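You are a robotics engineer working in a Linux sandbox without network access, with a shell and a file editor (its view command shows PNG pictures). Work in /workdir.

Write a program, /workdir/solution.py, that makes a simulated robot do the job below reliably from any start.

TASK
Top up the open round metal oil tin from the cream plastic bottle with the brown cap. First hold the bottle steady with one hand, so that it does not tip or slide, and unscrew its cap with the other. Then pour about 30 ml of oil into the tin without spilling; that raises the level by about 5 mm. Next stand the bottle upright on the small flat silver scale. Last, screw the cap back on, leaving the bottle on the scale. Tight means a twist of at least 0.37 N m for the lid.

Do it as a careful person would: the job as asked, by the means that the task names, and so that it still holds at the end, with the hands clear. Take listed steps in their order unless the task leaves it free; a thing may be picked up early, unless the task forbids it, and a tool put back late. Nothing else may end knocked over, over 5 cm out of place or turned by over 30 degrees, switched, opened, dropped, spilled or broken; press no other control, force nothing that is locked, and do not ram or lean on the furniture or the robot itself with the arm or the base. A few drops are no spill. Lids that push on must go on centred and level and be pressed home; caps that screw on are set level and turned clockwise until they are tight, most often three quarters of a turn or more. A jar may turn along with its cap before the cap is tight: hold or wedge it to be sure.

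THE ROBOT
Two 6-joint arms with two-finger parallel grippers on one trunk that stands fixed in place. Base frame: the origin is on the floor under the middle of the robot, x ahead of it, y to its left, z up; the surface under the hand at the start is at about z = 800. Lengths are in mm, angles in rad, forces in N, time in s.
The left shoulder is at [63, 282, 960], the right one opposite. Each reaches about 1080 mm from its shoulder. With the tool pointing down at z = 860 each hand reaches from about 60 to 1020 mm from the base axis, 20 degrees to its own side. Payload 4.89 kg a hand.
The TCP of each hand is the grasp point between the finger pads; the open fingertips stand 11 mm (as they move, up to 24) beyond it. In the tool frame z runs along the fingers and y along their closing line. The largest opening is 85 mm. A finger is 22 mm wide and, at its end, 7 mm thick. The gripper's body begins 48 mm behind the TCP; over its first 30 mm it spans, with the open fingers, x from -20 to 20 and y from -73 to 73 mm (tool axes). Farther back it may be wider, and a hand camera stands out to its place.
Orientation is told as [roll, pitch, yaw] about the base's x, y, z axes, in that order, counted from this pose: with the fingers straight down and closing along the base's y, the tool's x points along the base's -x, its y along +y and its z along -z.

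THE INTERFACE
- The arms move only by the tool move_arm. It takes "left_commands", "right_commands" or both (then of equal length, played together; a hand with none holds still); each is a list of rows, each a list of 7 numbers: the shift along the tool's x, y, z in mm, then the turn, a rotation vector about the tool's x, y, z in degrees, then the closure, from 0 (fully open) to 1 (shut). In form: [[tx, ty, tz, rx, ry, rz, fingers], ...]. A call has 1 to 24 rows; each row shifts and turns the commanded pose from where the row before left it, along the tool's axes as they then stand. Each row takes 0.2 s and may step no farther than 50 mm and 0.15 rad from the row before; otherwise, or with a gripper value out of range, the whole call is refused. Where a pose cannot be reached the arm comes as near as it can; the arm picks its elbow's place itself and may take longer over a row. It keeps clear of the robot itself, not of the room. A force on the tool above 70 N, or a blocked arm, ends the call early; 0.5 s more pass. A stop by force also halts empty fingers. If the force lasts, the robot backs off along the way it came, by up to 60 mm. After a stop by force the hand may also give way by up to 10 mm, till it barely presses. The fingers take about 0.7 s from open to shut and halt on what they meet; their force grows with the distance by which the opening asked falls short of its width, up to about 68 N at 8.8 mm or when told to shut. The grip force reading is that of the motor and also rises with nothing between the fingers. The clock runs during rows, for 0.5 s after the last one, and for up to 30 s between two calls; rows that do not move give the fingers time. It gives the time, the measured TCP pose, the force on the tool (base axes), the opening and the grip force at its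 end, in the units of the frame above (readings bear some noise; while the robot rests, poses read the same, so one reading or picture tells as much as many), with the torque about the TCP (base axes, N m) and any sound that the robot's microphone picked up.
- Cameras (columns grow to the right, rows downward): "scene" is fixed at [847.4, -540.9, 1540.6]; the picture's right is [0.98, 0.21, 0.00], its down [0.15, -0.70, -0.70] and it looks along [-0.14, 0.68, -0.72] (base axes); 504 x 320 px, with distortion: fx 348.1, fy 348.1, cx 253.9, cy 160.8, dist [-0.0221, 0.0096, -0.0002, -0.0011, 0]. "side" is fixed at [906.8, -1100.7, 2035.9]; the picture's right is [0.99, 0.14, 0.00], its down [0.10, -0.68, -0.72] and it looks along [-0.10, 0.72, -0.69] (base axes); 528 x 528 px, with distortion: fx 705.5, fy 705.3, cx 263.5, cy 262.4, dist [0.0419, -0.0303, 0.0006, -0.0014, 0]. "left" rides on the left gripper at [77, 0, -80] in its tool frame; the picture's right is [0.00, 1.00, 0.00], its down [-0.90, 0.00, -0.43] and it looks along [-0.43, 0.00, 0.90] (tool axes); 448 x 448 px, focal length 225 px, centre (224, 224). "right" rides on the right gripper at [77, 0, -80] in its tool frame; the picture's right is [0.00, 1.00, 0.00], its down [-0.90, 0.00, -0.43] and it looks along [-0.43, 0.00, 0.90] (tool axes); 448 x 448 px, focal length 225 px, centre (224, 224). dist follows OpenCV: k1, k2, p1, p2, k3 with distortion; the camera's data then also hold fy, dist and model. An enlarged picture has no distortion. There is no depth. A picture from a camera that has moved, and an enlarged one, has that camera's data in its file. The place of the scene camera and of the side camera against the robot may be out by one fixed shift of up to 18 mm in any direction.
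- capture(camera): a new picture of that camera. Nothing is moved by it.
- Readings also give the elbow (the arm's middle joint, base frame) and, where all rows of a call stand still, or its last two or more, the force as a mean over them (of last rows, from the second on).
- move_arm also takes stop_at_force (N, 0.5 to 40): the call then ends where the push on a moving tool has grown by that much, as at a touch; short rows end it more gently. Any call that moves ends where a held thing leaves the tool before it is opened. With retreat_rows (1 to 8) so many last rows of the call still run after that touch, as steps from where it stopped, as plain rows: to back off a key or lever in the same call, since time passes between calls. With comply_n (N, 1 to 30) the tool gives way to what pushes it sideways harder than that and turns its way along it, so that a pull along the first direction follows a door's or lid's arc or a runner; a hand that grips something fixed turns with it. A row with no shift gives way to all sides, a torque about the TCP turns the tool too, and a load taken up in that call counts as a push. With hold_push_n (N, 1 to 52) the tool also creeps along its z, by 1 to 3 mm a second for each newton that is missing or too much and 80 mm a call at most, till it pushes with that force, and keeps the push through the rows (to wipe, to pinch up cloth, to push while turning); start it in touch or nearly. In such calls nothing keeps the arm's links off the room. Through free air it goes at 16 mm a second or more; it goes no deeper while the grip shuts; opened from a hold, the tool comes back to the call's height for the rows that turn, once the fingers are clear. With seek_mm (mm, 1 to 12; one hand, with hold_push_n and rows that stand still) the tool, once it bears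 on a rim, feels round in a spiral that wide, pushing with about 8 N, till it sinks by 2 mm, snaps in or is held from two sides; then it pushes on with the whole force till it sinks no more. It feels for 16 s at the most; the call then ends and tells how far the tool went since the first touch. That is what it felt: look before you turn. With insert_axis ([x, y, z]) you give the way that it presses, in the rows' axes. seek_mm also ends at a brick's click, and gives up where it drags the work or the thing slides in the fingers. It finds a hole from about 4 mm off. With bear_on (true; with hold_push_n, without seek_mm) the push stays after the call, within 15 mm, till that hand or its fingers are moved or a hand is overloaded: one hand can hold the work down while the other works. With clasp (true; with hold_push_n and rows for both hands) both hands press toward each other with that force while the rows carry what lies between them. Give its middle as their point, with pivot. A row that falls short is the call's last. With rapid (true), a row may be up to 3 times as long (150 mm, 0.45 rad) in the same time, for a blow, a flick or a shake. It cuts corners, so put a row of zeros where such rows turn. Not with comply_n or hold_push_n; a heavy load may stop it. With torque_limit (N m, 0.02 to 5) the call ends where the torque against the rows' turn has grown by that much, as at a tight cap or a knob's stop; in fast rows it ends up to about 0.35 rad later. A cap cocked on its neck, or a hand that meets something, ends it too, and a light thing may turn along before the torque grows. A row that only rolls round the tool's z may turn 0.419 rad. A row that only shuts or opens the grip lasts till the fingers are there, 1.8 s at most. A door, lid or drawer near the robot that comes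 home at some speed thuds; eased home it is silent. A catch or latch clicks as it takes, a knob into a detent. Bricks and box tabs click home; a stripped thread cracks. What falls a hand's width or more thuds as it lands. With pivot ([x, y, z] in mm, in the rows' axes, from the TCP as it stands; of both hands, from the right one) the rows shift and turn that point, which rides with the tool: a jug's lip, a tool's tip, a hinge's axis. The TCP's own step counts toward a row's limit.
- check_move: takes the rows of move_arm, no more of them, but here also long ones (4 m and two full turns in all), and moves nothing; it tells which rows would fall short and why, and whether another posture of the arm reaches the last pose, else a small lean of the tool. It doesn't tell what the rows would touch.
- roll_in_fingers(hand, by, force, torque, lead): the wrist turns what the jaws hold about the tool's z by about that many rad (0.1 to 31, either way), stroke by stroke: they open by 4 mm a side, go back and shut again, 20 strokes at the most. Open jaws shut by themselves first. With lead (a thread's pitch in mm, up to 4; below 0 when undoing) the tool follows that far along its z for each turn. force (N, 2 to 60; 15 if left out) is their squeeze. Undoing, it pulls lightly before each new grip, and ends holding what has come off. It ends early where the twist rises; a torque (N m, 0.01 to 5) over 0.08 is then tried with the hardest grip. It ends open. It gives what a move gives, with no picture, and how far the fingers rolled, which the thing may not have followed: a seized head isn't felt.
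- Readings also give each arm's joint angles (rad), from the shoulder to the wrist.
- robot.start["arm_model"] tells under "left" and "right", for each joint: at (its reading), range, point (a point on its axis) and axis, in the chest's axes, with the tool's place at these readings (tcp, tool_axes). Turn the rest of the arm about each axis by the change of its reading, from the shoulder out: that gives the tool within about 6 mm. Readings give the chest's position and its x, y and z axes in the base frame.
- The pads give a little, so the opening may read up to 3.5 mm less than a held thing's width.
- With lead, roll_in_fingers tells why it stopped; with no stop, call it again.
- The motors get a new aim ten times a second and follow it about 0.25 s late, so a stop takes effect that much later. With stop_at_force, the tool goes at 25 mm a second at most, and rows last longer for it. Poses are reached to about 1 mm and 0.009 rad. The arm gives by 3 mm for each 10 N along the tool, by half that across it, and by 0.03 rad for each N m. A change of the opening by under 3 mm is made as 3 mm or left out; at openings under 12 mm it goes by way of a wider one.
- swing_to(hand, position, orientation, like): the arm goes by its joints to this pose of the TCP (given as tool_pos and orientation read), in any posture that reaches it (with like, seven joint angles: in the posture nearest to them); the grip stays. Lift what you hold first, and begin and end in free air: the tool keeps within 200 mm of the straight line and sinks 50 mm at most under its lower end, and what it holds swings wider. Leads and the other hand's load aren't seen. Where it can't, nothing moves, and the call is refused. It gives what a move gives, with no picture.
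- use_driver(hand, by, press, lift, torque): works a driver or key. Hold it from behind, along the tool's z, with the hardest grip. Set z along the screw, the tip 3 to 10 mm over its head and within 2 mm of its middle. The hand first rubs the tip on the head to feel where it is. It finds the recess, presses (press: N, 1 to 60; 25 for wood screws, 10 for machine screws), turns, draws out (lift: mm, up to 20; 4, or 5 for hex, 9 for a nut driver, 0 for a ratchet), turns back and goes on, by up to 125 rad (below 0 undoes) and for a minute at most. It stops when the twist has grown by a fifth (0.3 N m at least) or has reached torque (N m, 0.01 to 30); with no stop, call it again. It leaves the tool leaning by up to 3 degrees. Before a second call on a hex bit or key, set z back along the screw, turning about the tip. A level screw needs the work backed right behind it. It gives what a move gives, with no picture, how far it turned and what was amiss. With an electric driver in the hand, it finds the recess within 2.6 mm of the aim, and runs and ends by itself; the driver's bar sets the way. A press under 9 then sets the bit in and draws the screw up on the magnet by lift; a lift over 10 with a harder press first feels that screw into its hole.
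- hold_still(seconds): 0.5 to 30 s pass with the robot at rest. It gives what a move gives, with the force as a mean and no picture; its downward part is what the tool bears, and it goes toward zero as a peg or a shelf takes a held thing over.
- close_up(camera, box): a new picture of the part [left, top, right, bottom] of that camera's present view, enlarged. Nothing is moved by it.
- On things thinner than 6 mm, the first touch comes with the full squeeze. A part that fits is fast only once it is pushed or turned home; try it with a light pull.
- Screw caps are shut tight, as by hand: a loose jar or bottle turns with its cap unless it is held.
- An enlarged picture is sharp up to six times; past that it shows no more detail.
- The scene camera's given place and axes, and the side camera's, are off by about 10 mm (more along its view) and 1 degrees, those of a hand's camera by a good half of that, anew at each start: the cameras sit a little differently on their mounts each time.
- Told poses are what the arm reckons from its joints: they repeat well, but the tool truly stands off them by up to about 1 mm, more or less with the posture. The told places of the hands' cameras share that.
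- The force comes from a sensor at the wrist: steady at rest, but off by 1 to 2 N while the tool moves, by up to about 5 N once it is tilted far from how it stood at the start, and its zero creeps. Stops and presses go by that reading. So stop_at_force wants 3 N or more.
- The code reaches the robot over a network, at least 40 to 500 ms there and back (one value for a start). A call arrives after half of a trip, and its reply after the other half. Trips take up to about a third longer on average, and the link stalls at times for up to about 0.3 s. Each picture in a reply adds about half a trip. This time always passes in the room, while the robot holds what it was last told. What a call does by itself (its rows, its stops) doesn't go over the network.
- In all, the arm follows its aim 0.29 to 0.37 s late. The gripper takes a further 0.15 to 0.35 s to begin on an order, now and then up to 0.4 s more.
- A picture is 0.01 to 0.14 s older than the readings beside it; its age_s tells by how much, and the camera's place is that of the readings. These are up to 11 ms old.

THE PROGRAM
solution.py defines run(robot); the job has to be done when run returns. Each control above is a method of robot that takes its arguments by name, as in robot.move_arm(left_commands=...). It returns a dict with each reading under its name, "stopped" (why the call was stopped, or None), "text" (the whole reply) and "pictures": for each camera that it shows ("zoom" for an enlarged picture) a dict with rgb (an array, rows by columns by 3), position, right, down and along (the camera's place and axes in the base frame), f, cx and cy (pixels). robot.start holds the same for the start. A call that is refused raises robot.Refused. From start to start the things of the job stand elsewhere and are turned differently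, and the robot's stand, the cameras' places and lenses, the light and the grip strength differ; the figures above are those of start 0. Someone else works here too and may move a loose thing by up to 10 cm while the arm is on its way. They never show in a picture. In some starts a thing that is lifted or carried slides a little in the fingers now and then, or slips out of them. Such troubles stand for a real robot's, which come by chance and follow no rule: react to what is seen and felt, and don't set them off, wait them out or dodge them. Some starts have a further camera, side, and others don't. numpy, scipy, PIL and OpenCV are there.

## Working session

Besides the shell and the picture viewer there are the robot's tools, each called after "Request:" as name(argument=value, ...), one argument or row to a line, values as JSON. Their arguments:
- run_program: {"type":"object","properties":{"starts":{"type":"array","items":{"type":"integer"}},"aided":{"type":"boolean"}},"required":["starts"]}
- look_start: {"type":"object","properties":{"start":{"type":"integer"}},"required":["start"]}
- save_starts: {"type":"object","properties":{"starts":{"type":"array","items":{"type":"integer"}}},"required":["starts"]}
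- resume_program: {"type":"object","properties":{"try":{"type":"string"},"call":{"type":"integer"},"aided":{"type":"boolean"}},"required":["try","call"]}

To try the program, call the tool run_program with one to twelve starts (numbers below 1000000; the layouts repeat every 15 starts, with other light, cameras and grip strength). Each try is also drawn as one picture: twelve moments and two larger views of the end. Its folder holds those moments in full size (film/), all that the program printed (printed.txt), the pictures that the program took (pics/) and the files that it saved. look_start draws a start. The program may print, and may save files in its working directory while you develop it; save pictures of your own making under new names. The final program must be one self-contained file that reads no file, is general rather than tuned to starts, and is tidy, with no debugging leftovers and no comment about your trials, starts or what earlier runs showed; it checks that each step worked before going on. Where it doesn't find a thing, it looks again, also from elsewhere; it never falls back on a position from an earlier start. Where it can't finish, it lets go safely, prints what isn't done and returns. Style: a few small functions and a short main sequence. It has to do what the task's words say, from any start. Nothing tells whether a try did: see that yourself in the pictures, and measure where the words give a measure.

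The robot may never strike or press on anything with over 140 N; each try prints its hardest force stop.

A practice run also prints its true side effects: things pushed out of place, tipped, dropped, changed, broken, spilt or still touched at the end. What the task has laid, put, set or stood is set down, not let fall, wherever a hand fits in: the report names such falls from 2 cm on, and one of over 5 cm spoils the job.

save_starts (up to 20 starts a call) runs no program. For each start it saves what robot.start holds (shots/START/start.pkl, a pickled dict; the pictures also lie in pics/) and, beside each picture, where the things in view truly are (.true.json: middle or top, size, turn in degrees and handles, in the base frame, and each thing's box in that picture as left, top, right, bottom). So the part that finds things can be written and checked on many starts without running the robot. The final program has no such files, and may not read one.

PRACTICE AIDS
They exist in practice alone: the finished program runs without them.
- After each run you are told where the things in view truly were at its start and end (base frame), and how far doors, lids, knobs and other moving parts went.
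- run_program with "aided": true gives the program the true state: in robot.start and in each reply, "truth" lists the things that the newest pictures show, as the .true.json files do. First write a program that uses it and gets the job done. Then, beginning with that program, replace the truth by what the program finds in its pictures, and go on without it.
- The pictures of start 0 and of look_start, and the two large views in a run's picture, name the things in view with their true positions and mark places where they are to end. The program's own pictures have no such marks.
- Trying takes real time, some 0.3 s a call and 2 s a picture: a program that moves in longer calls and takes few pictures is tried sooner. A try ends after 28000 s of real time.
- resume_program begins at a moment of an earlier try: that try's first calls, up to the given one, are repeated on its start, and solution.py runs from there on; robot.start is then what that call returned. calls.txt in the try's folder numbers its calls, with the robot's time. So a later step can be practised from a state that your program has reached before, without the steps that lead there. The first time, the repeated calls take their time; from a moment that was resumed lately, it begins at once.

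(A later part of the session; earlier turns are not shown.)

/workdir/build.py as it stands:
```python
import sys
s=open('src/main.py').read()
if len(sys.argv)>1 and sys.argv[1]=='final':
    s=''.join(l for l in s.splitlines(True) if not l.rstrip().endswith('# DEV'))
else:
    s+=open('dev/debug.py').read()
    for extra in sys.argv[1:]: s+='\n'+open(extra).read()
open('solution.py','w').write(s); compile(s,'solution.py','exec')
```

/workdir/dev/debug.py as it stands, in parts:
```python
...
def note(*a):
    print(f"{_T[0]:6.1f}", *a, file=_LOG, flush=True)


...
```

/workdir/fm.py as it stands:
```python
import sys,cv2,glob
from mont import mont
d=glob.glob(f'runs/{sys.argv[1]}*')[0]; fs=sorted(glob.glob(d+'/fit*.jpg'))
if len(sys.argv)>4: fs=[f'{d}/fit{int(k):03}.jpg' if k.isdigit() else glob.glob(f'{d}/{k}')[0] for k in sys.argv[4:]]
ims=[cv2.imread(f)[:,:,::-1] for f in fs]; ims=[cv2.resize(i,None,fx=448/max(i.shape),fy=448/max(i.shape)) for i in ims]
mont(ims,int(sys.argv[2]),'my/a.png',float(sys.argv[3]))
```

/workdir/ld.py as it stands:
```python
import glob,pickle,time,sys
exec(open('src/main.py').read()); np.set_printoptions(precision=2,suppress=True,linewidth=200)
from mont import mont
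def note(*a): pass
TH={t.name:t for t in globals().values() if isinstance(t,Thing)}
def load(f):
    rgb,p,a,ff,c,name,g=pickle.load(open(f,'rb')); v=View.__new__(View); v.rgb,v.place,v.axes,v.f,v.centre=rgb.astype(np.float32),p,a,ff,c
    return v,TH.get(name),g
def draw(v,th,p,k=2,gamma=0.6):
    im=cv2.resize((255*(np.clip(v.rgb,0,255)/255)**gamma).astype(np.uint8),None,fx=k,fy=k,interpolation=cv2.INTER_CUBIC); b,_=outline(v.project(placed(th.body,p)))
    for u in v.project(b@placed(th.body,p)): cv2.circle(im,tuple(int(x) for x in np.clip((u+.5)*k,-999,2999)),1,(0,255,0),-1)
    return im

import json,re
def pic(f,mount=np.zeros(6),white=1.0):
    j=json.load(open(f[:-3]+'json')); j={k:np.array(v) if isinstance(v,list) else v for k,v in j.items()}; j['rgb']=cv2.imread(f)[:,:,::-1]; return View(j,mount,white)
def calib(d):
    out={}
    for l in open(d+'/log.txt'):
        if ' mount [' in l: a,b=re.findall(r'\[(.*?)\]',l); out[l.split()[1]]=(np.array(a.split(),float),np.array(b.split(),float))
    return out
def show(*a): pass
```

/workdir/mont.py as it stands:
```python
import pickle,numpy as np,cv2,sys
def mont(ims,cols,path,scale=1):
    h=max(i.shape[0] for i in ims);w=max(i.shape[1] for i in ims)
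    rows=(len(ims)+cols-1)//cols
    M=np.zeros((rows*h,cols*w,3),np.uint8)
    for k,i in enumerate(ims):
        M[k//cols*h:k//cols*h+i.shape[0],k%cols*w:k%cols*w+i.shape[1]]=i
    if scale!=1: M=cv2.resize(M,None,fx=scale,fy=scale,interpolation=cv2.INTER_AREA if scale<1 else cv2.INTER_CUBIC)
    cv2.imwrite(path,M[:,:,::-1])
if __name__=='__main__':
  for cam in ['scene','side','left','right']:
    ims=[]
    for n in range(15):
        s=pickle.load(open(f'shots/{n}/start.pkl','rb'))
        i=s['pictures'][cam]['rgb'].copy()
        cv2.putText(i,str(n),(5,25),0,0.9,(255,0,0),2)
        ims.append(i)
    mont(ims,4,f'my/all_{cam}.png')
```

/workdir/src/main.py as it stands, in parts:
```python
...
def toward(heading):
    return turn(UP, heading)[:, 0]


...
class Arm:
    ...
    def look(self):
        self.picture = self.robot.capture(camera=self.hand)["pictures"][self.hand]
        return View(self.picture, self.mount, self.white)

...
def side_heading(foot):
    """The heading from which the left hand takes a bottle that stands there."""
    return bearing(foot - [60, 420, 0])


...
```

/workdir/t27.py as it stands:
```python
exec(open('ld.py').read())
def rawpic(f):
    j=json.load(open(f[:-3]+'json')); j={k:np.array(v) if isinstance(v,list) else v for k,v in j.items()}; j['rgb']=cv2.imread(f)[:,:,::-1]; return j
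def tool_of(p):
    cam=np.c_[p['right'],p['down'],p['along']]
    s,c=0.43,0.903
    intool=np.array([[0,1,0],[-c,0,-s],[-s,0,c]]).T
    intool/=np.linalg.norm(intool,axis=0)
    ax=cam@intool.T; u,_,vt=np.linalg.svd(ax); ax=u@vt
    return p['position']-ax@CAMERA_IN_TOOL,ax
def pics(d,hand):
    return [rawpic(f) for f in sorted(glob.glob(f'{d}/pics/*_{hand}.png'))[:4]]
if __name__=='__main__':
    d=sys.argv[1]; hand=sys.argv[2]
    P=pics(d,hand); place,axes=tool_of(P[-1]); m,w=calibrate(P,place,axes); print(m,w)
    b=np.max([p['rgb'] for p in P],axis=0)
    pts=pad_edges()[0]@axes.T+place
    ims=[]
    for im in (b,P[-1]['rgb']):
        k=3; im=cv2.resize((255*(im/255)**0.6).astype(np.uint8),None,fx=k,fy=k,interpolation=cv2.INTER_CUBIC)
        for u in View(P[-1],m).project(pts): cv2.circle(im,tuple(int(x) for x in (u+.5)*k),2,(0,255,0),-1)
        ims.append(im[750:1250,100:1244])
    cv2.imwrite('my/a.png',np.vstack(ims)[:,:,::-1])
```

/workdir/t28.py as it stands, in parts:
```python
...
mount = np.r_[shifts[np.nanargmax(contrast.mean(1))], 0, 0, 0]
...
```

Request:
run_program(
  starts=[35,20,101,49,48],
  aided=true,
)

```text
start 35: the program ran to its end; ended at 44 s after 35 calls; force stops 0; side effects: oil bottle is still touched; picture: runs/028_start35/film.png
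truly, at the start (base frame, mm): bottle of rust guard oil middle [789.0, 53.0, 879.0], turned -107.0 degrees; open oil tin middle [942.0, 131.0, 820.0], turned 132.0 degrees; small parts scale pan top [953.0, -100.0, 818.0], turned -90.0 degrees; cleaning sponge middle [640.0, -180.0, 816.0]; steel parts tray middle [550.0, 145.0, 817.0], turned -90.0 degrees; lid middle [789.0, 53.0, 953.0], turned -107.0 degrees; round boring tool bit middle [527.0, -15.0, 806.0], turned -90.0 degrees; round boring tool bit middle [617.0, -15.0, 806.0], turned -90.0 degrees
truly, at the end (base frame, mm): bottle of rust guard oil middle [789.0, 53.0, 879.0], turned -107.0 degrees; open oil tin middle [942.0, 131.0, 820.0], turned 132.0 degrees; small parts scale pan top [953.0, -100.0, 818.0], turned -90.0 degrees; lid middle [789.0, 53.0, 953.0], turned -107.0 degrees; spanner middle [793.0, -120.0, 804.0], turned -89.0 degrees; round boring tool bit middle [617.0, -15.0, 806.0], turned -90.0 degrees; small parts scale middle [935.0, -100.0, 809.0], turned -90.0 degrees; small parts scale tare button middle [849.0, -155.0, 819.0], slid to -0.0 (shut 0.0, open 2.0); steel parts tray middle [550.0, 145.0, 817.0], turned -90.0 degrees; round boring tool bit middle [527.0, -15.0, 806.0], turned -90.0 degrees; cleaning sponge middle [640.0, -180.0, 816.0]; oiling brush middle [600.0, -500.0, 808.0], turned -90.0 degrees
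truly, parts that move: small parts scale tare button slides from 0 (shut) to 2 (open) mm: -0 at the start, -0 to -0 on the way, -0 at the end

start 20: the program ran to its end; ended at 35 s after 35 calls; force stops 0; side effects: oil bottle is still touched; picture: runs/028_start20/film.png
truly, at the start (base frame, mm): bottle of rust guard oil middle [789.0, 53.0, 879.0], turned -107.0 degrees; open oil tin middle [942.0, 131.0, 820.0], turned 132.0 degrees; small parts scale pan top [953.0, -100.0, 818.0], turned -90.0 degrees; cleaning sponge middle [640.0, -180.0, 816.0]; round boring tool bit middle [527.0, -15.0, 806.0], turned -90.0 degrees; lid middle [789.0, 53.0, 953.0], turned -107.0 degrees; round boring tool bit middle [617.0, -15.0, 806.0], turned -90.0 degrees; steel parts tray middle [550.0, 145.0, 817.0], turned -90.0 degrees; spanner middle [793.0, -120.0, 804.0], turned -89.0 degrees; small parts scale tare button middle [849.0, -155.0, 819.0], slid to -0.0 (shut 0.0, open 2.0)
truly, at the end (base frame, mm): bottle of rust guard oil middle [789.0, 54.0, 879.0], turned -107.0 degrees; open oil tin middle [942.0, 131.0, 820.0], turned 132.0 degrees; small parts scale pan top [953.0, -100.0, 818.0], turned -90.0 degrees; lid middle [789.0, 53.0, 954.0], turned -107.0 degrees; spanner middle [793.0, -120.0, 804.0], turned -89.0 degrees; round boring tool bit middle [617.0, -15.0, 806.0], turned -90.0 degrees; small parts scale middle [935.0, -100.0, 809.0], turned -90.0 degrees; small parts scale tare button middle [849.0, -155.0, 819.0], slid to -0.0 (shut 0.0, open 2.0); steel parts tray middle [550.0, 145.0, 817.0], turned -90.0 degrees; round boring tool bit middle [527.0, -15.0, 806.0], turned -90.0 degrees; cleaning sponge middle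 [640.0, -180.0, 816.0]; oiling brush middle [600.0, -500.0, 808.0], turned -90.0 degrees
truly, parts that move: small parts scale tare button slides from 0 (shut) to 2 (open) mm: -0 at the start, -0 to -0 on the way, -0 at the end

start 101: the program ran to its end; ended at 48 s after 35 calls; force stops 0; side effects: oil bottle is still touched; picture: runs/028_start101/film.png
truly, at the start (base frame, mm): bottle of rust guard oil middle [756.0, 87.0, 879.0], turned 138.0 degrees; open oil tin middle [751.0, 218.0, 820.0], turned 108.0 degrees; small parts scale pan top [853.0, -100.0, 818.0], turned -90.0 degrees; lid middle [756.0, 87.0, 953.0], turned 138.0 degrees; cleaning sponge middle [540.0, -180.0, 816.0]; spanner middle [693.0, -120.0, 804.0], turned -89.0 degrees; small parts scale tare button middle [749.0, -155.0, 819.0], slid to -0.0 (shut 0.0, open 2.0); round boring tool bit middle [517.0, -15.0, 806.0], turned -90.0 degrees; steel parts tray middle [450.0, 145.0, 817.0], turned -90.0 degrees; round boring tool bit middle [427.0, -15.0, 806.0], turned -90.0 degrees; small parts scale middle [835.0, -100.0, 809.0], turned -90.0 degrees; nozzle of the short torch neck middle [710.0, -483.0, 809.0], turned -148.0 degrees; oiling brush middle [500.0, -500.0, 808.0], turned -90.0 degrees; nozzle of the long torch neck middle [696.0, -510.0, 809.0], turned -128.0 degrees
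truly, at the end (base frame, mm): bottle of rust guard oil middle [756.0, 87.0, 879.0], turned 138.0 degrees; open oil tin middle [751.0, 218.0, 820.0], turned 108.0 degrees; small parts scale pan top [853.0, -100.0, 818.0], turned -90.0 degrees; lid middle [756.0, 87.0, 953.0], turned 138.0 degrees; small parts scale middle [835.0, -100.0, 809.0], turned -90.0 degrees; spanner middle [693.0, -120.0, 804.0], turned -89.0 degrees; small parts scale tare button middle [749.0, -155.0, 819.0], slid to -0.0 (shut 0.0, open 2.0); round boring tool bit middle [517.0, -15.0, 806.0], turned -90.0 degrees; cleaning sponge middle [540.0, -180.0, 816.0]; steel parts tray middle [450.0, 145.0, 817.0], turned -90.0 degrees; round boring tool bit middle [427.0, -15.0, 806.0], turned -90.0 degrees; oiling brush middle [500.0, -500.0, 808.0], turned -90.0 degrees; nozzle of the short torch neck middle [710.0, -483.0, 809.0], turned -148.0 degrees; nozzle of the long torch neck middle [696.0, -510.0, 809.0], turned -128.0 degrees
truly, parts that move: small parts scale tare button slides from 0 (shut) to 2 (open) mm: -0 at the start, -0 to -0 on the way, -0 at the end; lead screw turns from 0 (shut) to -24840 (open) degrees: -0 at the start, -0 to -0 on the way, -0 at the end; bearing ring of the feed bracket turns from 0 (shut) to 360 (open) degrees: 0 at the start, 0 to 0 on the way, 0 at the end

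start 49: the program ran to its end; ended at 34 s after 35 calls; force stops 0; side effects: oil bottle is still touched; picture: runs/028_start49/film.png
truly, at the start (base frame, mm): bottle of rust guard oil middle [809.0, 127.0, 879.0], turned 141.0 degrees; open oil tin middle [813.0, 241.0, 820.0], turned 85.0 degrees; small parts scale pan top [903.0, -100.0, 818.0], turned -90.0 degrees; cleaning sponge middle [590.0, -180.0, 816.0]; steel parts tray middle [500.0, 145.0, 817.0], turned -90.0 degrees; round boring tool bit middle [567.0, -15.0, 806.0], turned -90.0 degrees; spanner middle [743.0, -120.0, 804.0], turned -89.0 degrees; round boring tool bit middle [477.0, -15.0, 806.0], turned -90.0 degrees; small parts scale tare button middle [799.0, -155.0, 819.0], slid to -0.0 (shut 0.0, open 2.0); lid middle [809.0, 127.0, 953.0], turned 141.0 degrees; small parts scale middle [885.0, -100.0, 809.0], turned -90.0 degrees; oiling brush middle [550.0, -500.0, 808.0], turned -90.0 degrees
truly, at the end (base frame, mm): bottle of rust guard oil middle [809.0, 126.0, 879.0], turned 141.0 degrees; open oil tin middle [813.0, 241.0, 820.0], turned 85.0 degrees; small parts scale pan top [903.0, -100.0, 818.0], turned -90.0 degrees; lid middle [809.0, 126.0, 954.0], turned 141.0 degrees; small parts scale middle [885.0, -100.0, 809.0], turned -90.0 degrees; spanner middle [743.0, -120.0, 804.0], turned -89.0 degrees; round boring tool bit middle [567.0, -15.0, 806.0], turned -90.0 degrees; small parts scale tare button middle [799.0, -155.0, 819.0], slid to -0.0 (shut 0.0, open 2.0); cleaning sponge middle [590.0, -180.0, 816.0]; steel parts tray middle [500.0, 145.0, 817.0], turned -90.0 degrees; round boring tool bit middle [477.0, -15.0, 806.0], turned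 -90.0 degrees; oiling brush middle [550.0, -500.0, 808.0], turned -90.0 degrees
truly, parts that move: small parts scale tare button slides from 0 (shut) to 2 (open) mm: -0 at the start, -0 to -0 on the way, -0 at the end

start 48: the program ran to its end; ended at 36 s after 35 calls; force stops 0; side effects: oil bottle is still touched; picture: runs/028_start48/film.png
truly, at the start (base frame, mm): bottle of rust guard oil middle [620.0, -144.0, 879.0], turned 25.0 degrees; open oil tin middle [810.0, 184.0, 820.0], turned 55.0 degrees; small parts scale pan top [903.0, -150.0, 818.0], turned -90.0 degrees; lid middle [620.0, -144.0, 953.0], turned 25.0 degrees; steel parts tray middle [500.0, 95.0, 817.0], turned -90.0 degrees; cleaning sponge middle [590.0, -230.0, 816.0]; round boring tool bit middle [567.0, -65.0, 806.0], turned -90.0 degrees; round boring tool bit middle [477.0, -65.0, 806.0], turned -90.0 degrees; oiling brush middle [550.0, -550.0, 808.0], turned -90.0 degrees; spanner middle [743.0, -170.0, 804.0], turned -89.0 degrees
truly, at the end (base frame, mm): bottle of rust guard oil middle [621.0, -143.0, 879.0], turned 26.0 degrees; open oil tin middle [810.0, 184.0, 820.0], turned 55.0 degrees; small parts scale pan top [903.0, -150.0, 818.0], turned -90.0 degrees; lid middle [621.0, -143.0, 954.0], turned 26.0 degrees; cleaning sponge middle [590.0, -230.0, 816.0]; round boring tool bit middle [567.0, -65.0, 806.0], turned -90.0 degrees; spanner middle [743.0, -170.0, 804.0], turned -89.0 degrees; round boring tool bit middle [477.0, -65.0, 806.0], turned -90.0 degrees; small parts scale tare button middle [799.0, -205.0, 819.0], slid to -0.0 (shut 0.0, open 2.0); small parts scale middle [885.0, -150.0, 809.0], turned -90.0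 degrees; steel parts tray middle [500.0, 95.0, 817.0], turned -90.0 degrees; nozzle of the short torch neck middle [760.0, -533.0, 809.0], turned -148.0 degrees; oiling brush middle [550.0, -550.0, 808.0], turned -90.0 degrees; nozzle of the long torch neck middle [746.0, -560.0, 809.0], turned -128.0 degrees
truly, parts that move: small parts scale tare button slides from 0 (shut) to 2 (open) mm: -0 at the start, -0 to -0 on the way, -0 at the end
```

```bash
cd /workdir; for d in runs/028*; do echo $d; grep -v '   \. ' $d/log.txt | grep -v == | cut -c1-130 | sed -n '1,8p;12p'; done; sed -i 's/\[:4\]\]/[:5]]/' t27.py; python t27.py runs/028_start35 left
```

```text
runs/028_start101
  25.7 left mount [-1.87  0.15 -1.33  0.09 -0.07  0.59] [0.97 1.01 1.02]
  25.7 right mount [ 2.27  4.27  6.8   0.08 -0.03  0.23] [1.01 1.01 0.98]
  25.7    spot bottle [755.  85. 800.] 0 0.35
  25.7    fit 1 left bottle [757.9   85.86 798.74] d [ 2.9   0.86 -1.26] 0.97
  25.7    spot tin [752.5 217.5 800. ] 0 0.479
  25.7    fit 2 left tin [753.05 217.98 798.38] d [ 0.55  0.48 -1.62] 0.51
  25.7    spot scale [ 832.5 -100.   800. ] 0 0.624
  25.7    fit 3 right scale [829.55 -99.87 800.35  -0.12] d [-2.95  0.13  0.35 -0.12] 0.75
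  41.4    fit 7 left bottle [755.88  86.53 800.27] d [ 0.33 -0.07 -0.34] 0.89
runs/028_start20
  20.4 left mount [-6.6  -3.22 -0.57  0.16 -0.02 -0.74] [1.02 1.01 0.97]
  20.4 right mount [ 2.61  7.43  0.16  0.21  0.02 -0.38] [1.05 1.02 0.93]
  20.4    spot bottle [785.   52.5 800. ] 0 0.267
  20.4    fit 1 left bottle [787.98  51.07 795.7 ] d [ 2.98 -1.43 -4.3 ] 0.94
  20.4    spot tin [937.5 130.  800. ] 0 0.522
  20.4    fit 2 left tin [943.06 129.32 789.57] d [  5.56  -0.68 -10.43] 0.81
  20.4    spot scale [ 942.5 -100.   800. ] 0 0.559
  20.4    fit 3 right scale [ 946.05 -100.86  799.68   -0.02] d [ 3.55 -0.86 -0.32 -0.02] 0.72
  30.3    fit 7 left bottle [789.54  52.48 799.18] d [0.06 0.1  0.2 ] 0.81
runs/028_start35
  23.7 left mount [-2.27  6.83 -3.9   0.03  0.27 -0.12] [1.06 1.   0.94]
  23.7 right mount [ 2.1   7.7  -4.    0.08  0.03 -0.23] [1.06 1.01 0.94]
  23.7    spot bottle [787.5  52.5 800. ] 0 0.262
  23.7    fit 1 left bottle [791.66  53.27 799.21] d [ 4.16  0.77 -0.79] 0.94
  23.7    spot tin [945.  127.5 800. ] 0 0.521
  23.7    fit 2 left tin [946.73 132.29 799.28] d [ 1.73  4.79 -0.72] 0.85
  23.7    spot scale [ 940.  -102.5  800. ] 0 0.643
  23.7    fit 3 right scale [ 927.21 -102.17  801.51   -0.15] d [-12.79   0.33   1.51  -0.15] 0.89
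  37.7    fit 7 left bottle [788.84  53.49 800.03] d [ 0.2  -0.04 -0.55] 0.9
runs/028_start48
  20.8 left mount [-3.44 -5.21 -4.45  0.04  0.19 -0.12] [1.   1.02 0.98]
  20.8 right mount [-2.78 -4.85  3.32  0.09  0.19  0.26] [1.01 1.01 0.97]
  20.8    spot bottle [ 620.  -147.5  800. ] 0 0.125
  20.8    fit 1 right bottle [ 621.27 -145.34  799.27] d [ 1.27  2.16 -0.73] 0.85
  20.8    spot tin [812.5 185.  800. ] 0 0.572
  20.8    fit 2 left tin [809.53 184.86 795.45] d [-2.97 -0.14 -4.55] 0.79
  20.8    spot scale [ 885. -150.  800.] 0 0.645
  20.8    fit 3 right scale [ 877.35 -153.4   805.97   -0.36] d [-7.65 -3.4   5.97 -0.36] 0.85
  31.2    fit 7 left bottle [ 621.7  -143.47  799.35] d [0.02 0.41 0.35] 0.71
runs/028_start49
  19.8 left mount [-1.38  8.01  3.93  0.5  -0.02  0.48] [1.   1.01 0.99]
  19.8 right mount [ 3.64  7.52  1.12  0.14 -0.09 -0.16] [0.98 1.02 1.  ]
  19.8    spot bottle [810. 125. 800.] 0 0.229
  19.8    fit 1 left bottle [812.58 126.52 800.09] d [2.58 1.52 0.09] 0.96
  19.8    spot tin [820. 245. 800.] 0 0.449
  19.8    fit 2 left tin [818.4  242.26 800.18] d [-1.6  -2.74  0.18] 0.71
  19.8    spot scale [ 887.5 -100.   800. ] 0 0.655
  19.8    fit 3 right scale [877.1  -97.84 807.16  -0.09] d [-10.4    2.16   7.16  -0.09] 0.76
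  28.8    fit 7 left bottle [808.31 126.06 800.11] d [ 0.03  0.09 -0.24] 0.68
[-1.86  7.65 -3.55  0.03  0.31 -0.14] [1.06 1.   0.94]
```

View /workdir/my/a.png

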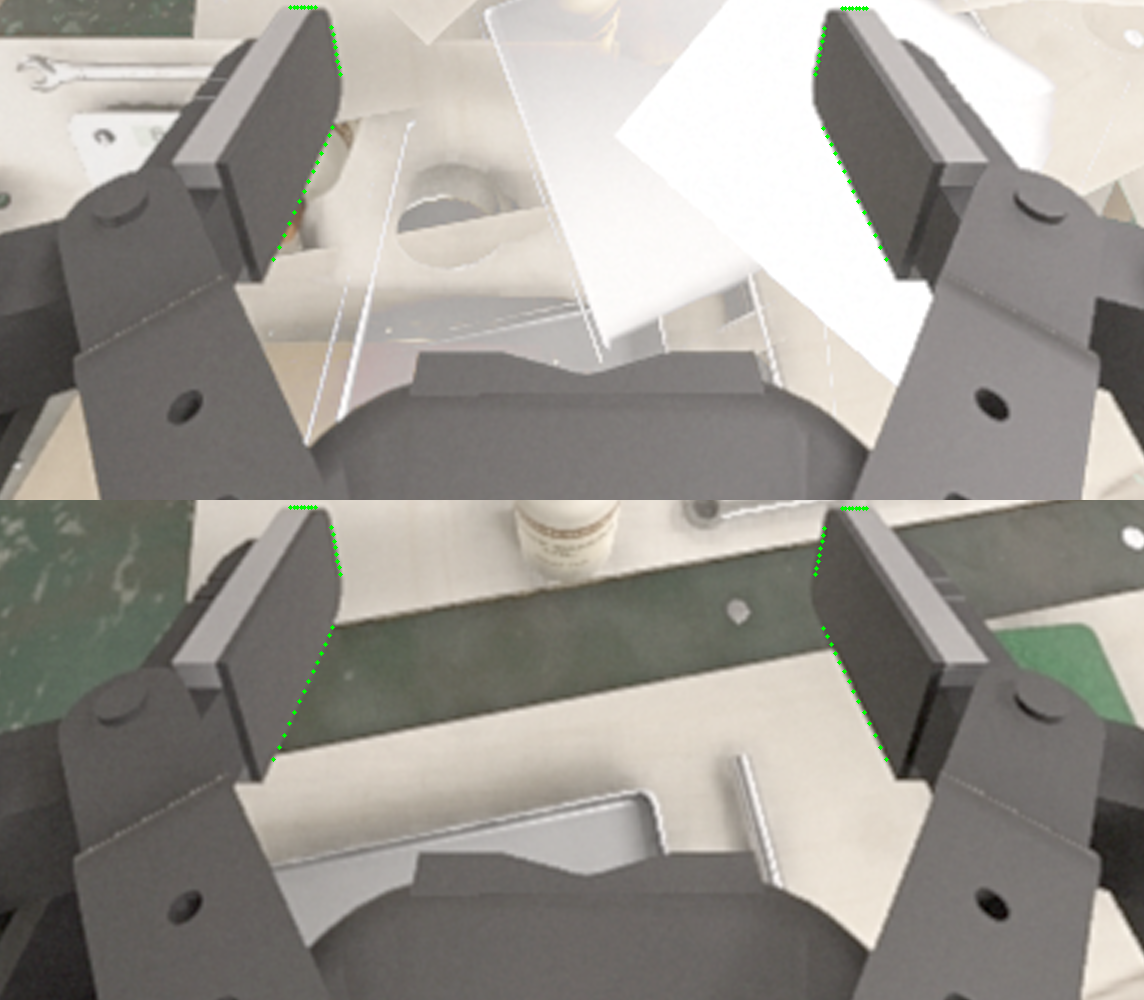

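```bash
cd /workdir; cat > dev/x_moved.py <<'EOF'
_measure, _find, _strokes = measure, find_things, stroke_headings
FAKE = {}
def measure(arm, thing, guess):
    if FAKE.get(thing.name, 0) > 0:
        FAKE[thing.name] -= 1; note("   faked", thing.name); arm.look(); return guess
    return _measure(arm, thing, guess)
def find_things(job):
    _find(job)
    rng = np.random.default_rng(int(abs(job.left.mount[0]) * 1e4))
    late = rng.random() < 0.7
    job.bottle = job.bottle - 100 * toward(side_heading(job.bottle) + rng.uniform(-80, 80))
    for _ in range(99):
        t = job.tin + 100 * toward(rng.uniform(0, 360))
        if t[0] < 950: break
    job.tin = t
    for _ in range(99):
        s = job.scale + np.r_[100 * toward(rng.uniform(0, 360)), rng.uniform(-20, 20)]
        if s[0] < 935 and s[1] > -150: break
    job.scale = s
    FAKE.update({"bottle": int(rng.integers(0, 3)), "tin": int(late), "scale": int(late), "reach": int(rng.random() < 0.7)})
    note("FAKED", job.bottle, job.tin, job.scale, FAKE)
def stroke_headings(right, foot):
    if FAKE.get("reach"):
        FAKE["reach"] = 0; return None
    return _strokes(right, foot)
EOF
python build.py dev/x_moved.py
```

```text
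(no output)
```

Request:
run_program(
  starts=[20,24,28,49],
  aided=true,
)

```text
start 20: the program ran to its end; ended at 416 s after 390 calls; force stops 0; side effects: none; picture: runs/029_start20/film.png
truly, at the start (base frame, mm): bottle of rust guard oil middle [789.0, 53.0, 879.0], turned -107.0 degrees; open oil tin middle [942.0, 131.0, 820.0], turned 132.0 degrees; small parts scale pan top [953.0, -100.0, 818.0], turned -90.0 degrees; cleaning sponge middle [640.0, -180.0, 816.0]; round boring tool bit middle [527.0, -15.0, 806.0], turned -90.0 degrees; lid middle [789.0, 53.0, 953.0], turned -107.0 degrees; round boring tool bit middle [617.0, -15.0, 806.0], turned -90.0 degrees; steel parts tray middle [550.0, 145.0, 817.0], turned -90.0 degrees; spanner middle [793.0, -120.0, 804.0], turned -89.0 degrees; small parts scale tare button middle [849.0, -155.0, 819.0], slid to -0.0 (shut 0.0, open 2.0)
truly, at the end (base frame, mm): bottle of rust guard oil middle [944.0, -94.0, 897.0], turned -106.0 degrees; open oil tin middle [942.0, 131.0, 820.0], turned 132.0 degrees; small parts scale pan top [953.0, -100.0, 818.0], turned -90.0 degrees; lid middle [944.0, -94.0, 972.0], turned -88.0 degrees; small parts scale tare button middle [849.0, -155.0, 819.0], slid to -0.0 (shut 0.0, open 2.0); small parts scale middle [935.0, -100.0, 809.0], turned -90.0 degrees; spanner middle [793.0, -120.0, 804.0], turned -89.0 degrees; cleaning sponge middle [640.0, -180.0, 816.0]; round boring tool bit middle [617.0, -15.0, 806.0], turned -90.0 degrees; oiling brush middle [600.0, -500.0, 808.0], turned -90.0 degrees; round boring tool bit middle [527.0, -15.0, 806.0], turned -90.0 degrees; nozzle of the short torch neck middle [810.0, -482.0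, 809.0], turned -148.0 degrees; nozzle of the long torch neck middle [796.0, -510.0, 809.0], turned -128.0 degrees; steel parts tray middle [550.0, 145.0, 817.0], turned -90.0 degrees; short torch neck middle [843.0, -501.0, 809.0], turned -148.0 degrees; feed bracket with lead screw middle [1024.0, -396.0, 845.0], turned 10.0 degrees
truly, parts that move: small parts scale tare button slides from 0 (shut) to 2 (open) mm: -0 at the start, -0 to -0 on the way, -0 at the end; bearing ring of the feed bracket turns from 0 (shut) to 360 (open) degrees: 0 at the start, 0 to 0 on the way, 0 at the end; wing nut of the short-handled threaded sleeve turns from -1440 (shut) to 7743 (open) degrees: -0.3 at the start, -0.3 to -0.3 on the way, -0.3 at the end; lead screw turns from 0 (shut) to -24840 (open) degrees: -0 at the start, -0 to -0 on the way, -0 at the end
In pour_oil: the tin is no longer in its place.
In stand_on_scale: the scale is no longer in its place.
In stand_on_scale: the scale is no longer in its place.
In stand_on_scale: the scale is no longer in its place.

start 24: the program ran to its end; ended at 330 s after 266 calls; force stops 0; side effects: none; picture: runs/029_start24/film.png
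truly, at the start (base frame, mm): bottle of rust guard oil middle [713.0, 150.0, 879.0], turned -159.0 degrees; open oil tin middle [853.0, 94.0, 820.0], turned 141.0 degrees; small parts scale pan top [853.0, -100.0, 818.0], turned -90.0 degrees; cleaning sponge middle [540.0, -180.0, 816.0]; lid middle [713.0, 150.0, 953.0], turned -159.0 degrees; spanner middle [693.0, -120.0, 804.0], turned -89.0 degrees; small parts scale tare button middle [749.0, -155.0, 819.0], slid to -0.0 (shut 0.0, open 2.0); steel parts tray middle [450.0, 145.0, 817.0], turned -90.0 degrees; round boring tool bit middle [517.0, -15.0, 806.0], turned -90.0 degrees; small parts scale middle [835.0, -100.0, 809.0], turned -90.0 degrees; round boring tool bit middle [427.0, -15.0, 806.0], turned -90.0 degrees; nozzle of the short torch neck middle [710.0, -483.0, 809.0], turned -148.0 degrees; nozzle of the long torch neck middle [696.0, -510.0, 809.0], turned -128.0 degrees; oiling brush middle [500.0, -500.0, 808.0], turned -90.0 degrees; feed bracket with lead screw middle [924.0, -396.0, 845.0], turned 10.0 degrees
truly, at the end (base frame, mm): bottle of rust guard oil middle [834.0, 16.0, 879.0], turned -164.0 degrees; open oil tin middle [853.0, 94.0, 820.0], turned 141.0 degrees; small parts scale pan top [853.0, -100.0, 818.0], turned -90.0 degrees; lid middle [725.0, -339.0, 808.0], turned 82.0 degrees; nozzle of the short torch neck middle [710.0, -483.0, 809.0], turned -148.0 degrees; small parts scale tare button middle [749.0, -155.0, 819.0], slid to -0.0 (shut 0.0, open 2.0); nozzle of the long torch neck middle [696.0, -510.0, 809.0], turned -128.0 degrees; short torch neck middle [743.0, -501.0, 809.0], turned -148.0 degrees; feed bracket with lead screw middle [924.0,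 -396.0, 845.0], turned 10.0 degrees; bag of torch necks and nozzles middle [764.0, -511.0, 805.0]; elbow torch neck middle [811.0, -512.0, 810.0], turned 90.0 degrees; long torch neck middle [744.0, -527.0, 809.0], turned -128.0 degrees; lead screw middle [871.0, -506.0, 838.0], turned to -0.0 degrees (shut 0.0, open -24840.0); spanner middle [693.0, -120.0, 804.0], turned -89.0 degrees; bearing ring of the feed bracket middle [973.0, -372.0, 846.0], turned to 0.0 degrees (shut 0.0, open 360.0); nozzle of the elbow torch neck middle [854.0, -529.0, 809.0], turned 90.0 degrees
truly, parts that move: small parts scale tare button slides from 0 (shut) to 2 (open) mm: -0 at the start, -0 to -0 on the way, -0 at the end; lead screw turns from 0 (shut) to -24840 (open) degrees: -0 at the start, -0 to -0 on the way, -0 at the end; bearing ring of the feed bracket turns from 0 (shut) to 360 (open) degrees: 0 at the start, 0 to 0 on the way, 0 at the end; wing nut of the short-handled threaded sleeve turns from -1440 (shut) to 7743 (open) degrees: -0.3 at the start, -0.3 to -0.3 on the way, -0.3 at the end
In pour_oil: the tin is no longer in its place.
In pour_oil: the tin is no longer in its place.
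In pour_oil: the tin is no longer in its place.
In pour_oil: the tin is no longer in its place.
In screw_cap_on: the right hand met nothing under it.
In screw_cap_on: the right hand met nothing under it.
In screw_cap_on: the bottle's neck was not seen.
In screw_cap_on: the right hand met nothing under it.
In screw_cap_on: the right hand met nothing under it.
Stopped: screw_cap_on did not work. Not done: screw_cap_on, let_go.

start 28: the program ran to its end; ended at 415 s after 282 calls; force stops 0; side effects: none; picture: runs/029_start28/film.png
truly, at the start (base frame, mm): bottle of rust guard oil middle [754.0, 145.0, 879.0], turned -68.0 degrees; open oil tin middle [950.0, 159.0, 820.0], turned -72.0 degrees; small parts scale pan top [903.0, -100.0, 818.0], turned -90.0 degrees; cleaning sponge middle [590.0, -180.0, 816.0]; round boring tool bit middle [567.0, -15.0, 806.0], turned -90.0 degrees; round boring tool bit middle [477.0, -15.0, 806.0], turned -90.0 degrees; lid middle [754.0, 145.0, 953.0], turned -68.0 degrees; spanner middle [743.0, -120.0, 804.0], turned -89.0 degrees; steel parts tray middle [500.0, 145.0, 817.0], turned -90.0 degrees; small parts scale tare button middle [799.0, -155.0, 819.0], slid to -0.0 (shut 0.0, open 2.0)
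truly, at the end (base frame, mm): bottle of rust guard oil middle [894.0, -96.0, 897.0], turned -78.0 degrees; open oil tin middle [950.0, 159.0, 820.0], turned -72.0 degrees; small parts scale pan top [903.0, -100.0, 818.0], turned -90.0 degrees; lid middle [894.0, -96.0, 972.0], turned -40.0 degrees; small parts scale tare button middle [799.0, -155.0, 819.0], slid to -0.0 (shut 0.0, open 2.0); small parts scale middle [885.0, -100.0, 809.0], turned -90.0 degrees; spanner middle [743.0, -120.0, 804.0], turned -89.0 degrees; cleaning sponge middle [590.0, -180.0, 816.0]; round boring tool bit middle [567.0, -15.0, 806.0], turned -90.0 degrees; nozzle of the short torch neck middle [760.0, -482.0, 809.0], turned -148.0 degrees; oiling brush middle [550.0, -500.0, 808.0], turned -90.0 degrees; nozzle of the long torch neck middle [746.0, -510.0, 809.0], turned -128.0 degrees; round boring tool bit middle [477.0, -15.0, 806.0], turned -90.0 degrees; short torch neck middle [793.0, -501.0, 809.0], turned -148.0 degrees; steel parts tray middle [500.0, 145.0, 817.0], turned -90.0 degrees; bag of torch necks and nozzles middle [814.0, -511.0, 805.0]
truly, parts that move: small parts scale tare button slides from 0 (shut) to 2 (open) mm: -0 at the start, -0 to -0 on the way, -0 at the end; bearing ring of the feed bracket turns from 0 (shut) to 360 (open) degrees: 0 at the start, 0 to 0 on the way, 0 at the end; lead screw turns from 0 (shut) to -24840 (open) degrees: -0 at the start, -0 to -0 on the way, -0 at the end; wing nut of the short-handled threaded sleeve turns from -1440 (shut) to 7743 (open) degrees: -0.3 at the start, -0.3 to -0.3 on the way, -0.3 at the end
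In pour_oil: the tin is no longer in its place.
In pour_oil: the tin is no longer in its place.
In pour_oil: the tin is no longer in its place.
In pour_oil: the tin is no longer in its place.
In stand_on_scale: the scale is no longer in its place.

start 49: the program ran to its end; ended at 485 s after 525 calls; force stops 0; side effects: none; picture: runs/029_start49/film.png
truly, at the start (base frame, mm): bottle of rust guard oil middle [809.0, 127.0, 879.0], turned 141.0 degrees; open oil tin middle [813.0, 241.0, 820.0], turned 85.0 degrees; small parts scale pan top [903.0, -100.0, 818.0], turned -90.0 degrees; cleaning sponge middle [590.0, -180.0, 816.0]; steel parts tray middle [500.0, 145.0, 817.0], turned -90.0 degrees; round boring tool bit middle [567.0, -15.0, 806.0], turned -90.0 degrees; spanner middle [743.0, -120.0, 804.0], turned -89.0 degrees; round boring tool bit middle [477.0, -15.0, 806.0], turned -90.0 degrees; small parts scale tare button middle [799.0, -155.0, 819.0], slid to -0.0 (shut 0.0, open 2.0); lid middle [809.0, 127.0, 953.0], turned 141.0 degrees; small parts scale middle [885.0, -100.0, 809.0], turned -90.0 degrees; oiling brush middle [550.0, -500.0, 808.0], turned -90.0 degrees
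truly, at the end (base frame, mm): bottle of rust guard oil middle [902.0, -99.0, 897.0], turned 134.0 degrees; open oil tin middle [813.0, 241.0, 820.0], turned 85.0 degrees; small parts scale pan top [903.0, -100.0, 818.0], turned -90.0 degrees; lid middle [902.0, -99.0, 972.0], turned 170.0 degrees; small parts scale middle [885.0, -100.0, 809.0], turned -90.0 degrees; small parts scale tare button middle [799.0, -155.0, 819.0], slid to -0.0 (shut 0.0, open 2.0); spanner middle [743.0, -120.0, 804.0], turned -89.0 degrees; cleaning sponge middle [590.0, -180.0, 816.0]; round boring tool bit middle [567.0, -15.0, 806.0], turned -90.0 degrees; nozzle of the short torch neck middle [760.0, -483.0, 809.0], turned -148.0 degrees; oiling brush middle [550.0, -500.0, 808.0], turned -90.0 degrees; nozzle of the long torch neck middle [746.0, -510.0, 809.0], turned -128.0 degrees; round boring tool bit middle [477.0, -15.0, 806.0], turned -90.0 degrees; short torch neck middle [793.0, -501.0, 809.0], turned -148.0 degrees; bag of torch necks and nozzles middle [814.0, -511.0, 805.0]; steel parts tray middle [500.0, 145.0, 817.0], turned -90.0 degrees
truly, parts that move: small parts scale tare button slides from 0 (shut) to 2 (open) mm: -0 at the start, -0 to -0 on the way, -0 at the end; bearing ring of the feed bracket turns from 0 (shut) to 360 (open) degrees: 0 at the start, 0 to 0 on the way, 0 at the end; wing nut of the short-handled threaded sleeve turns from -1440 (shut) to 7743 (open) degrees: -0.3 at the start, -0.3 to -0.3 on the way, -0.3 at the end; lead screw turns from 0 (shut) to -24840 (open) degrees: -0 at the start, -0 to -0 on the way, -0 at the end
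In hold_bottle: the bottle could not be gripped.
In hold_bottle: the bottle could not be gripped.
In pour_oil: the tin is no longer in its place.
In stand_on_scale: the scale is no longer in its place.
```

```bash
cd /workdir; f(){ grep -v '   \. ' runs/029_start$1/log.txt | grep -v 'SLID\|POUR \|pull' | awk '!/collar/ || $NF<0.6' | cut -c1-135; }; f 24 | sed -n '9,75p'
```

```text
  22.0 FAKED [654.88 231.14 796.88] [800.97 178.35 795.32] [824.04  -1.58 801.97  17.69] {'bottle': 0, 'tin': 1, 'scale': 1, 'reach': 1
  22.0 == hold_bottle
  27.8    fit 4 left bottle [497.72 286.92 922.36] d [-157.16   55.78  125.48] 0.06
  29.7    spot bottle [690.  162.5 800. ] 0 0.122
  29.7    fit 5 left bottle [711.69 149.44 799.26] d [ 21.69 -13.06  -0.74] 0.82
  33.4    fit 6 left bottle [711.42 149.58 799.88] d [-0.27  0.14  0.63] 0.89
  35.6    fit 7 left bottle [712.9  149.82 799.29] d [ 1.47  0.23 -0.59] 0.86
  37.7    fit 8 left bottle [713.15 149.93 799.14] d [ 0.26  0.11 -0.15] 0.89
  39.8    fit 9 left bottle [713.33 150.05 799.63] d [0.18 0.12 0.49] 0.81
  45.0 == unscrew_cap
  55.5    fit 10 right bottle [739.51  79.88 871.65] d [-0.89 -0.02  0.65] 0.79
 127.2 INHAND [-0.05 -0.28 11.02]
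 132.3 == pour_oil
 142.6    faked tin
 142.6    fit 13 right tin [785.66 152.07 821.22] d [-15.31 -26.28  25.9 ] 0.65
 142.6 AGAIN the tin is no longer in its place
 147.1 == pour_oil
 152.8    fit 15 right tin [788.55 165.54 812.11] d [-12.41 -12.81  16.8 ] 0.51
 162.3    fit 17 right tin [787.36 162.08 815.29] d [-1.19 -3.46  3.18] 0.54
 162.3    fit 18 right tin [773.94 138.89 832.79] d [-13.42 -23.19  17.49] 0.61
 162.3 AGAIN the tin is no longer in its place
 167.3 == pour_oil
 173.0    fit 20 right tin [782.24 148.85 825.9 ] d [ -5.12 -13.23  10.61] 0.53
 173.0    fit 21 right tin [776.12 143.4  830.01] d [-6.12 -5.45  4.11] 0.6
 173.0 AGAIN the tin is no longer in its place
 178.6 == pour_oil
 184.3    fit 23 right tin [775.68 141.95 831.38] d [-6.57 -6.89  5.48] 0.57
 184.3    fit 24 right tin [765.15 131.47 839.35] d [-10.53 -10.48   7.97] 0.5
 184.3 AGAIN the tin is no longer in its place
 189.3 == pour_oil
 195.0    fit 26 right tin [763.76 123.44 845.73] d [-11.92 -18.51  14.35] 0.42
 195.0    spot tin [855.   92.5 800. ] 0 0.81
 195.0    fit 27 right tin [855.75  95.54 798.04] d [ 0.75  3.04 -1.96] 0.85
 207.4    fit 29 right tin [854.62  95.87 798.71] d [-1.14  0.33  0.67] 0.9
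 207.4 POURED 61.4 14
 207.4 == stand_on_scale
 212.6    faked scale
 222.2    fit 31 right scale [824.84  -8.81 819.05  15.98] d [ 0.8  -7.22 17.07 -1.7 ] 0.54
 233.3    fit 32 left bottle's collar [831.9    2.57 828.  ] d [-2.23 -5.07 10.  ] 0.58
 237.3 == screw_cap_on
 240.8    fit 33 right bottle's collar [824.54 -36.28 857.93] d [ -7.36 -38.85  29.93] 0.09
 247.9 AGAIN the right hand met nothing under it
 253.3 == screw_cap_on
 256.8    fit 35 right bottle's collar [824.9  141.58 737.65] d [ -7.   139.   -90.35] 0.13
 256.8    fit 36 left bottle's collar [828.06   8.47 837.51] d [-3.84  5.9   9.51] 0.55
 264.0 AGAIN the right hand met nothing under it
 269.6 == screw_cap_on
 273.1    fit 37 right bottle's collar [832.84 -48.4  867.57] d [  0.95 -50.97  39.57] 0.02
 273.1    fit 38 left bottle's collar [824.93   8.29 840.33] d [-6.97  5.71 12.33] 0.39
 273.1 AGAIN the bottle's neck was not seen
 279.9 == screw_cap_on
 283.4    fit 39 right bottle's collar [828.1  -60.56 881.33] d [ -3.8  -63.13  53.33] 0.05
 283.4    fit 40 left bottle's collar [827.53   8.71 837.8 ] d [-4.37  6.14  9.8 ] 0.55
 290.7 AGAIN the right hand met nothing under it
 296.3 == screw_cap_on
 299.8    fit 41 right bottle's collar [828.87 -57.17 879.59] d [ -3.03 -59.74  51.59] 0.07
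 307.0 AGAIN the right hand met nothing under it
 307.0 TROUBLE screw_cap_on did not work
```

```bash
cd /workdir; python fm.py 029_start24 4 0.7 13 15 17 23 27 29 31 32
```

```text
(no output)
```

View /workdir/my/a.png

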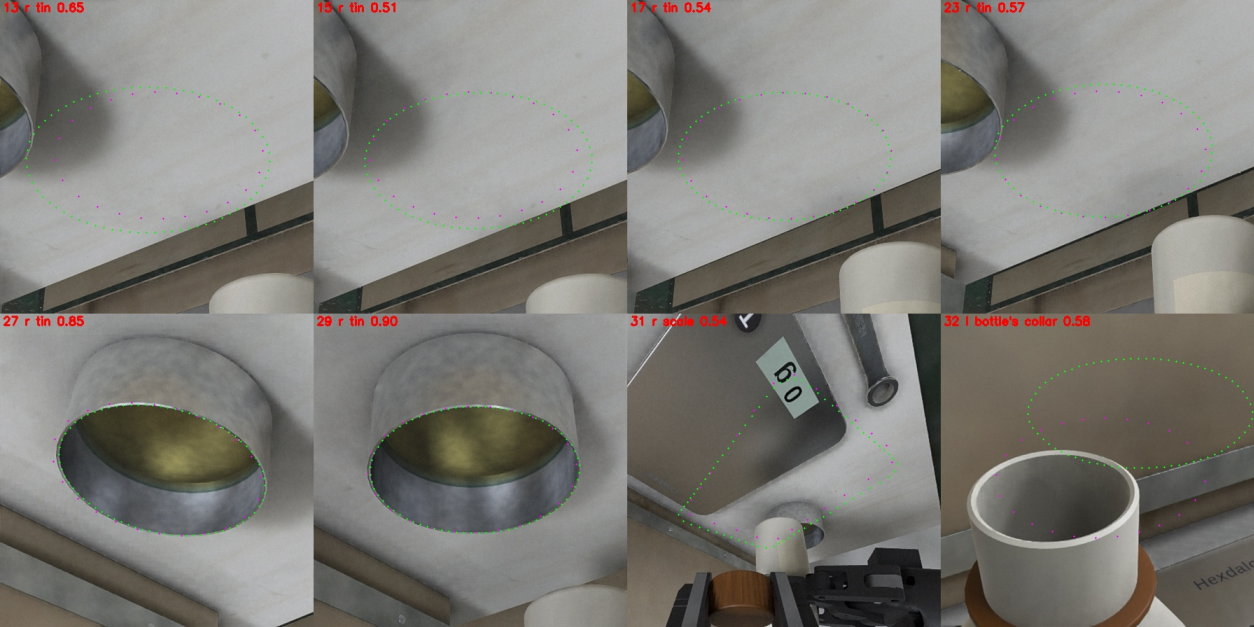

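```bash
cd /workdir; f(){ grep -v '   \. ' runs/029_start$1/log.txt | grep -v 'SLID\|POUR \|pull' | awk '!/collar/ || $NF<0.6' | cut -c1-125; }; f 49 | sed -n '9,44p'; echo; f 20 | grep -i 'scale\|FAKED' ; echo;  f 28 | grep -i 'tin\|POURED'
```

```text
  19.5 FAKED [765.9  216.64 798.16] [891.32 292.57 788.35] [791.16 -46.32 807.6    0.96] {'bottle': 2, 'tin': 1, 'scale': 1, 
  19.5 == hold_bottle
  24.0    faked bottle
  25.6    faked bottle
  26.9    fit 4 left bottle [773.89 213.86 795.97] d [ 7.99 -2.78 -2.19] 0.44
  30.0    spot bottle [792.5 137.5 800. ] 0 0.129
  30.0    fit 5 left bottle [805.54 126.8  804.89] d [ 13.04 -10.7    4.89] 0.67
  32.9    fit 6 left bottle [805.37 126.46 801.26] d [-0.17 -0.34 -3.63] 0.74
  34.6    fit 7 left bottle [808.57 130.35 799.9 ] d [ 3.2   3.88 -1.36] 0.54
  36.1    fit 8 left bottle [808.63 131.81 800.07] d [0.06 1.47 0.17] 0.44
  39.2    spot bottle [805.  127.5 800. ] 0 0.097
  39.2    fit 9 left bottle [805.62 126.51 800.96] d [ 0.62 -0.99  0.96] 0.68
  41.7    fit 10 left bottle [805.19 126.88 801.41] d [-0.43  0.37  0.45] 0.74
  43.5    fit 11 left bottle [808.5  130.53 799.53] d [ 3.32  3.66 -1.88] 0.49
  46.5    spot bottle [805. 125. 800.] 0 0.1
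  46.5    fit 12 left bottle [804.95 125.28 801.09] d [-0.05  0.28  1.09] 0.72
  49.4    fit 13 left bottle [805.42 126.48 801.18] d [0.47 1.2  0.09] 0.69
  51.3    fit 14 left bottle [808.89 130.43 799.64] d [ 3.46  3.95 -1.55] 0.51
  52.8    fit 15 left bottle [808.88 131.73 800.  ] d [-0.    1.3   0.36] 0.43
  56.1    spot bottle [807.5 125.  800. ] 0 0.098
  56.1    fit 16 left bottle [805.89 126.31 801.07] d [-1.61  1.31  1.07] 0.65
  58.6    fit 17 left bottle [805.15 126.81 801.43] d [-0.75  0.5   0.36] 0.75
  60.3    fit 18 left bottle [808.65 130.7  799.92] d [ 3.5   3.89 -1.51] 0.51
  61.8    fit 19 left bottle [808.55 131.81 799.76] d [-0.09  1.12 -0.15] 0.44
  65.0    spot bottle [807.5 125.  800. ] 0 0.095
  65.0    fit 20 left bottle [805.79 126.35 801.09] d [-1.71  1.35  1.09] 0.72
  67.5    fit 21 left bottle [805.21 126.82 801.47] d [-0.58  0.47  0.38] 0.75
  69.2    fit 22 left bottle [807.75 130.44 799.91] d [ 2.55  3.62 -1.56] 0.4
  72.3    spot bottle [805. 125. 800.] 0 0.108
  72.3    fit 23 left bottle [805.22 125.13 801.35] d [0.22 0.13 1.35] 0.72
  72.3 AGAIN the bottle could not be gripped
  82.1    fit 24 left bottle [804.81 127.01 801.62] d [-0.41  1.88  0.27] 0.74
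  83.9    fit 25 left bottle [809.12 130.33 799.62] d [ 4.31  3.32 -2.  ] 0.57
  85.4    fit 26 left bottle [808.58 131.76 800.13] d [-0.54  1.43  0.52] 0.36
  88.5    spot bottle [807.5 125.  800. ] 0 0.347
  88.5    fit 27 left bottle [805.58 126.5  801.14] d [-1.92  1.5   1.14] 0.72

  20.9    spot scale [ 942.5 -100.   800. ] 0 0.556
  20.9    fit 3 right scale [ 946.55 -101.28  798.34   -0.  ] d [ 4.05 -1.28 -1.66 -0.  ] 0.74
  20.9 FAKED [746.68 142.3  795.26] [844.07 116.63 789.32] [932.25  -2.31 798.34 -11.75] {'bottle': 2, 'tin': 1, 'scale': 1, 
  26.4    faked bottle
  28.2    faked bottle
 135.6    faked tin
 215.6 == stand_on_scale
 220.0    faked scale
 229.5    fit 38 right scale [930.35 -12.93 816.03 -11.64] d [ -1.91 -10.62  17.69   0.11] 0.46
 236.1 AGAIN the scale is no longer in its place
 241.9 == stand_on_scale
 246.4    fit 40 right scale [930.41 -13.75 813.9  -13.  ] d [ -1.84 -11.44  15.56  -1.25] 0.51
 255.9    fit 42 right scale [928.55 -11.97 816.67 -10.29] d [-1.86  1.79  2.77  2.71] 0.47
 262.5 AGAIN the scale is no longer in its place
 268.2 == stand_on_scale
 272.8    fit 44 right scale [929.68 -15.78 814.98 -13.51] d [-0.73 -2.03  1.07 -0.51] 0.56
 282.4    fit 46 right scale [930.8  -14.86 816.23 -11.35] d [1.12 0.92 1.26 2.16] 0.5
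 289.0 AGAIN the scale is no longer in its place
 294.7 == stand_on_scale
 299.2    fit 48 right scale [924.41 -14.14 817.67 -11.92] d [-5.27  1.64  2.69  1.58] 0.49
 299.2    spot scale [ 932.5 -100.   800. ] 0 0.802
 299.2    fit 49 right scale [935.7  -99.79 798.01  -0.12] d [ 3.2   0.21 -1.99 -0.12] 0.96
 310.7    fit 51 right scale [936.11 -98.91 797.39  -0.25] d [ 0.41  0.88 -0.62 -0.13] 0.83

  23.6    spot tin [950.  157.5 800. ] 0 0.515
  23.6    fit 2 left tin [953.35 158.37 798.25] d [ 3.35  0.87 -1.75] 0.93
  23.6 FAKED [656.33 159.83 799.02] [917.71 251.81 798.25] [ 782.56 -128.53  800.39   15.07] {'bottle': 2, 'tin': 1, 'scale':
 166.1    faked tin
 166.1    fit 13 right tin [897.34 226.98 818.12] d [-20.36 -24.82  19.87] 0.47
 166.1 AGAIN the tin is no longer in its place
 177.9    fit 15 right tin [911.91 236.8  809.1 ] d [ -5.8  -15.    10.85] 0.53
 177.9    fit 16 right tin [901.66 230.28 813.93] d [-10.25  -6.53   4.83] 0.53
 177.9 AGAIN the tin is no longer in its place
 190.7    fit 18 right tin [913.27 236.64 807.51] d [ 1.36 -0.16 -1.59] 0.64
 211.7    fit 19 right tin [903.29 230.37 813.09] d [-9.98 -6.27  5.58] 0.44
 211.7 AGAIN the tin is no longer in its place
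 225.2    fit 21 right tin [915.82 238.1  804.86] d [ 2.55  1.46 -2.65] 0.61
 225.2    fit 22 right tin [908.96 234.97 807.69] d [-6.86 -3.14  2.83] 0.56
 225.2 AGAIN the tin is no longer in its place
 237.7    fit 24 right tin [911.41 236.92 805.83] d [-4.41 -1.18  0.96] 0.53
 237.7 POURED 64.6 13
```

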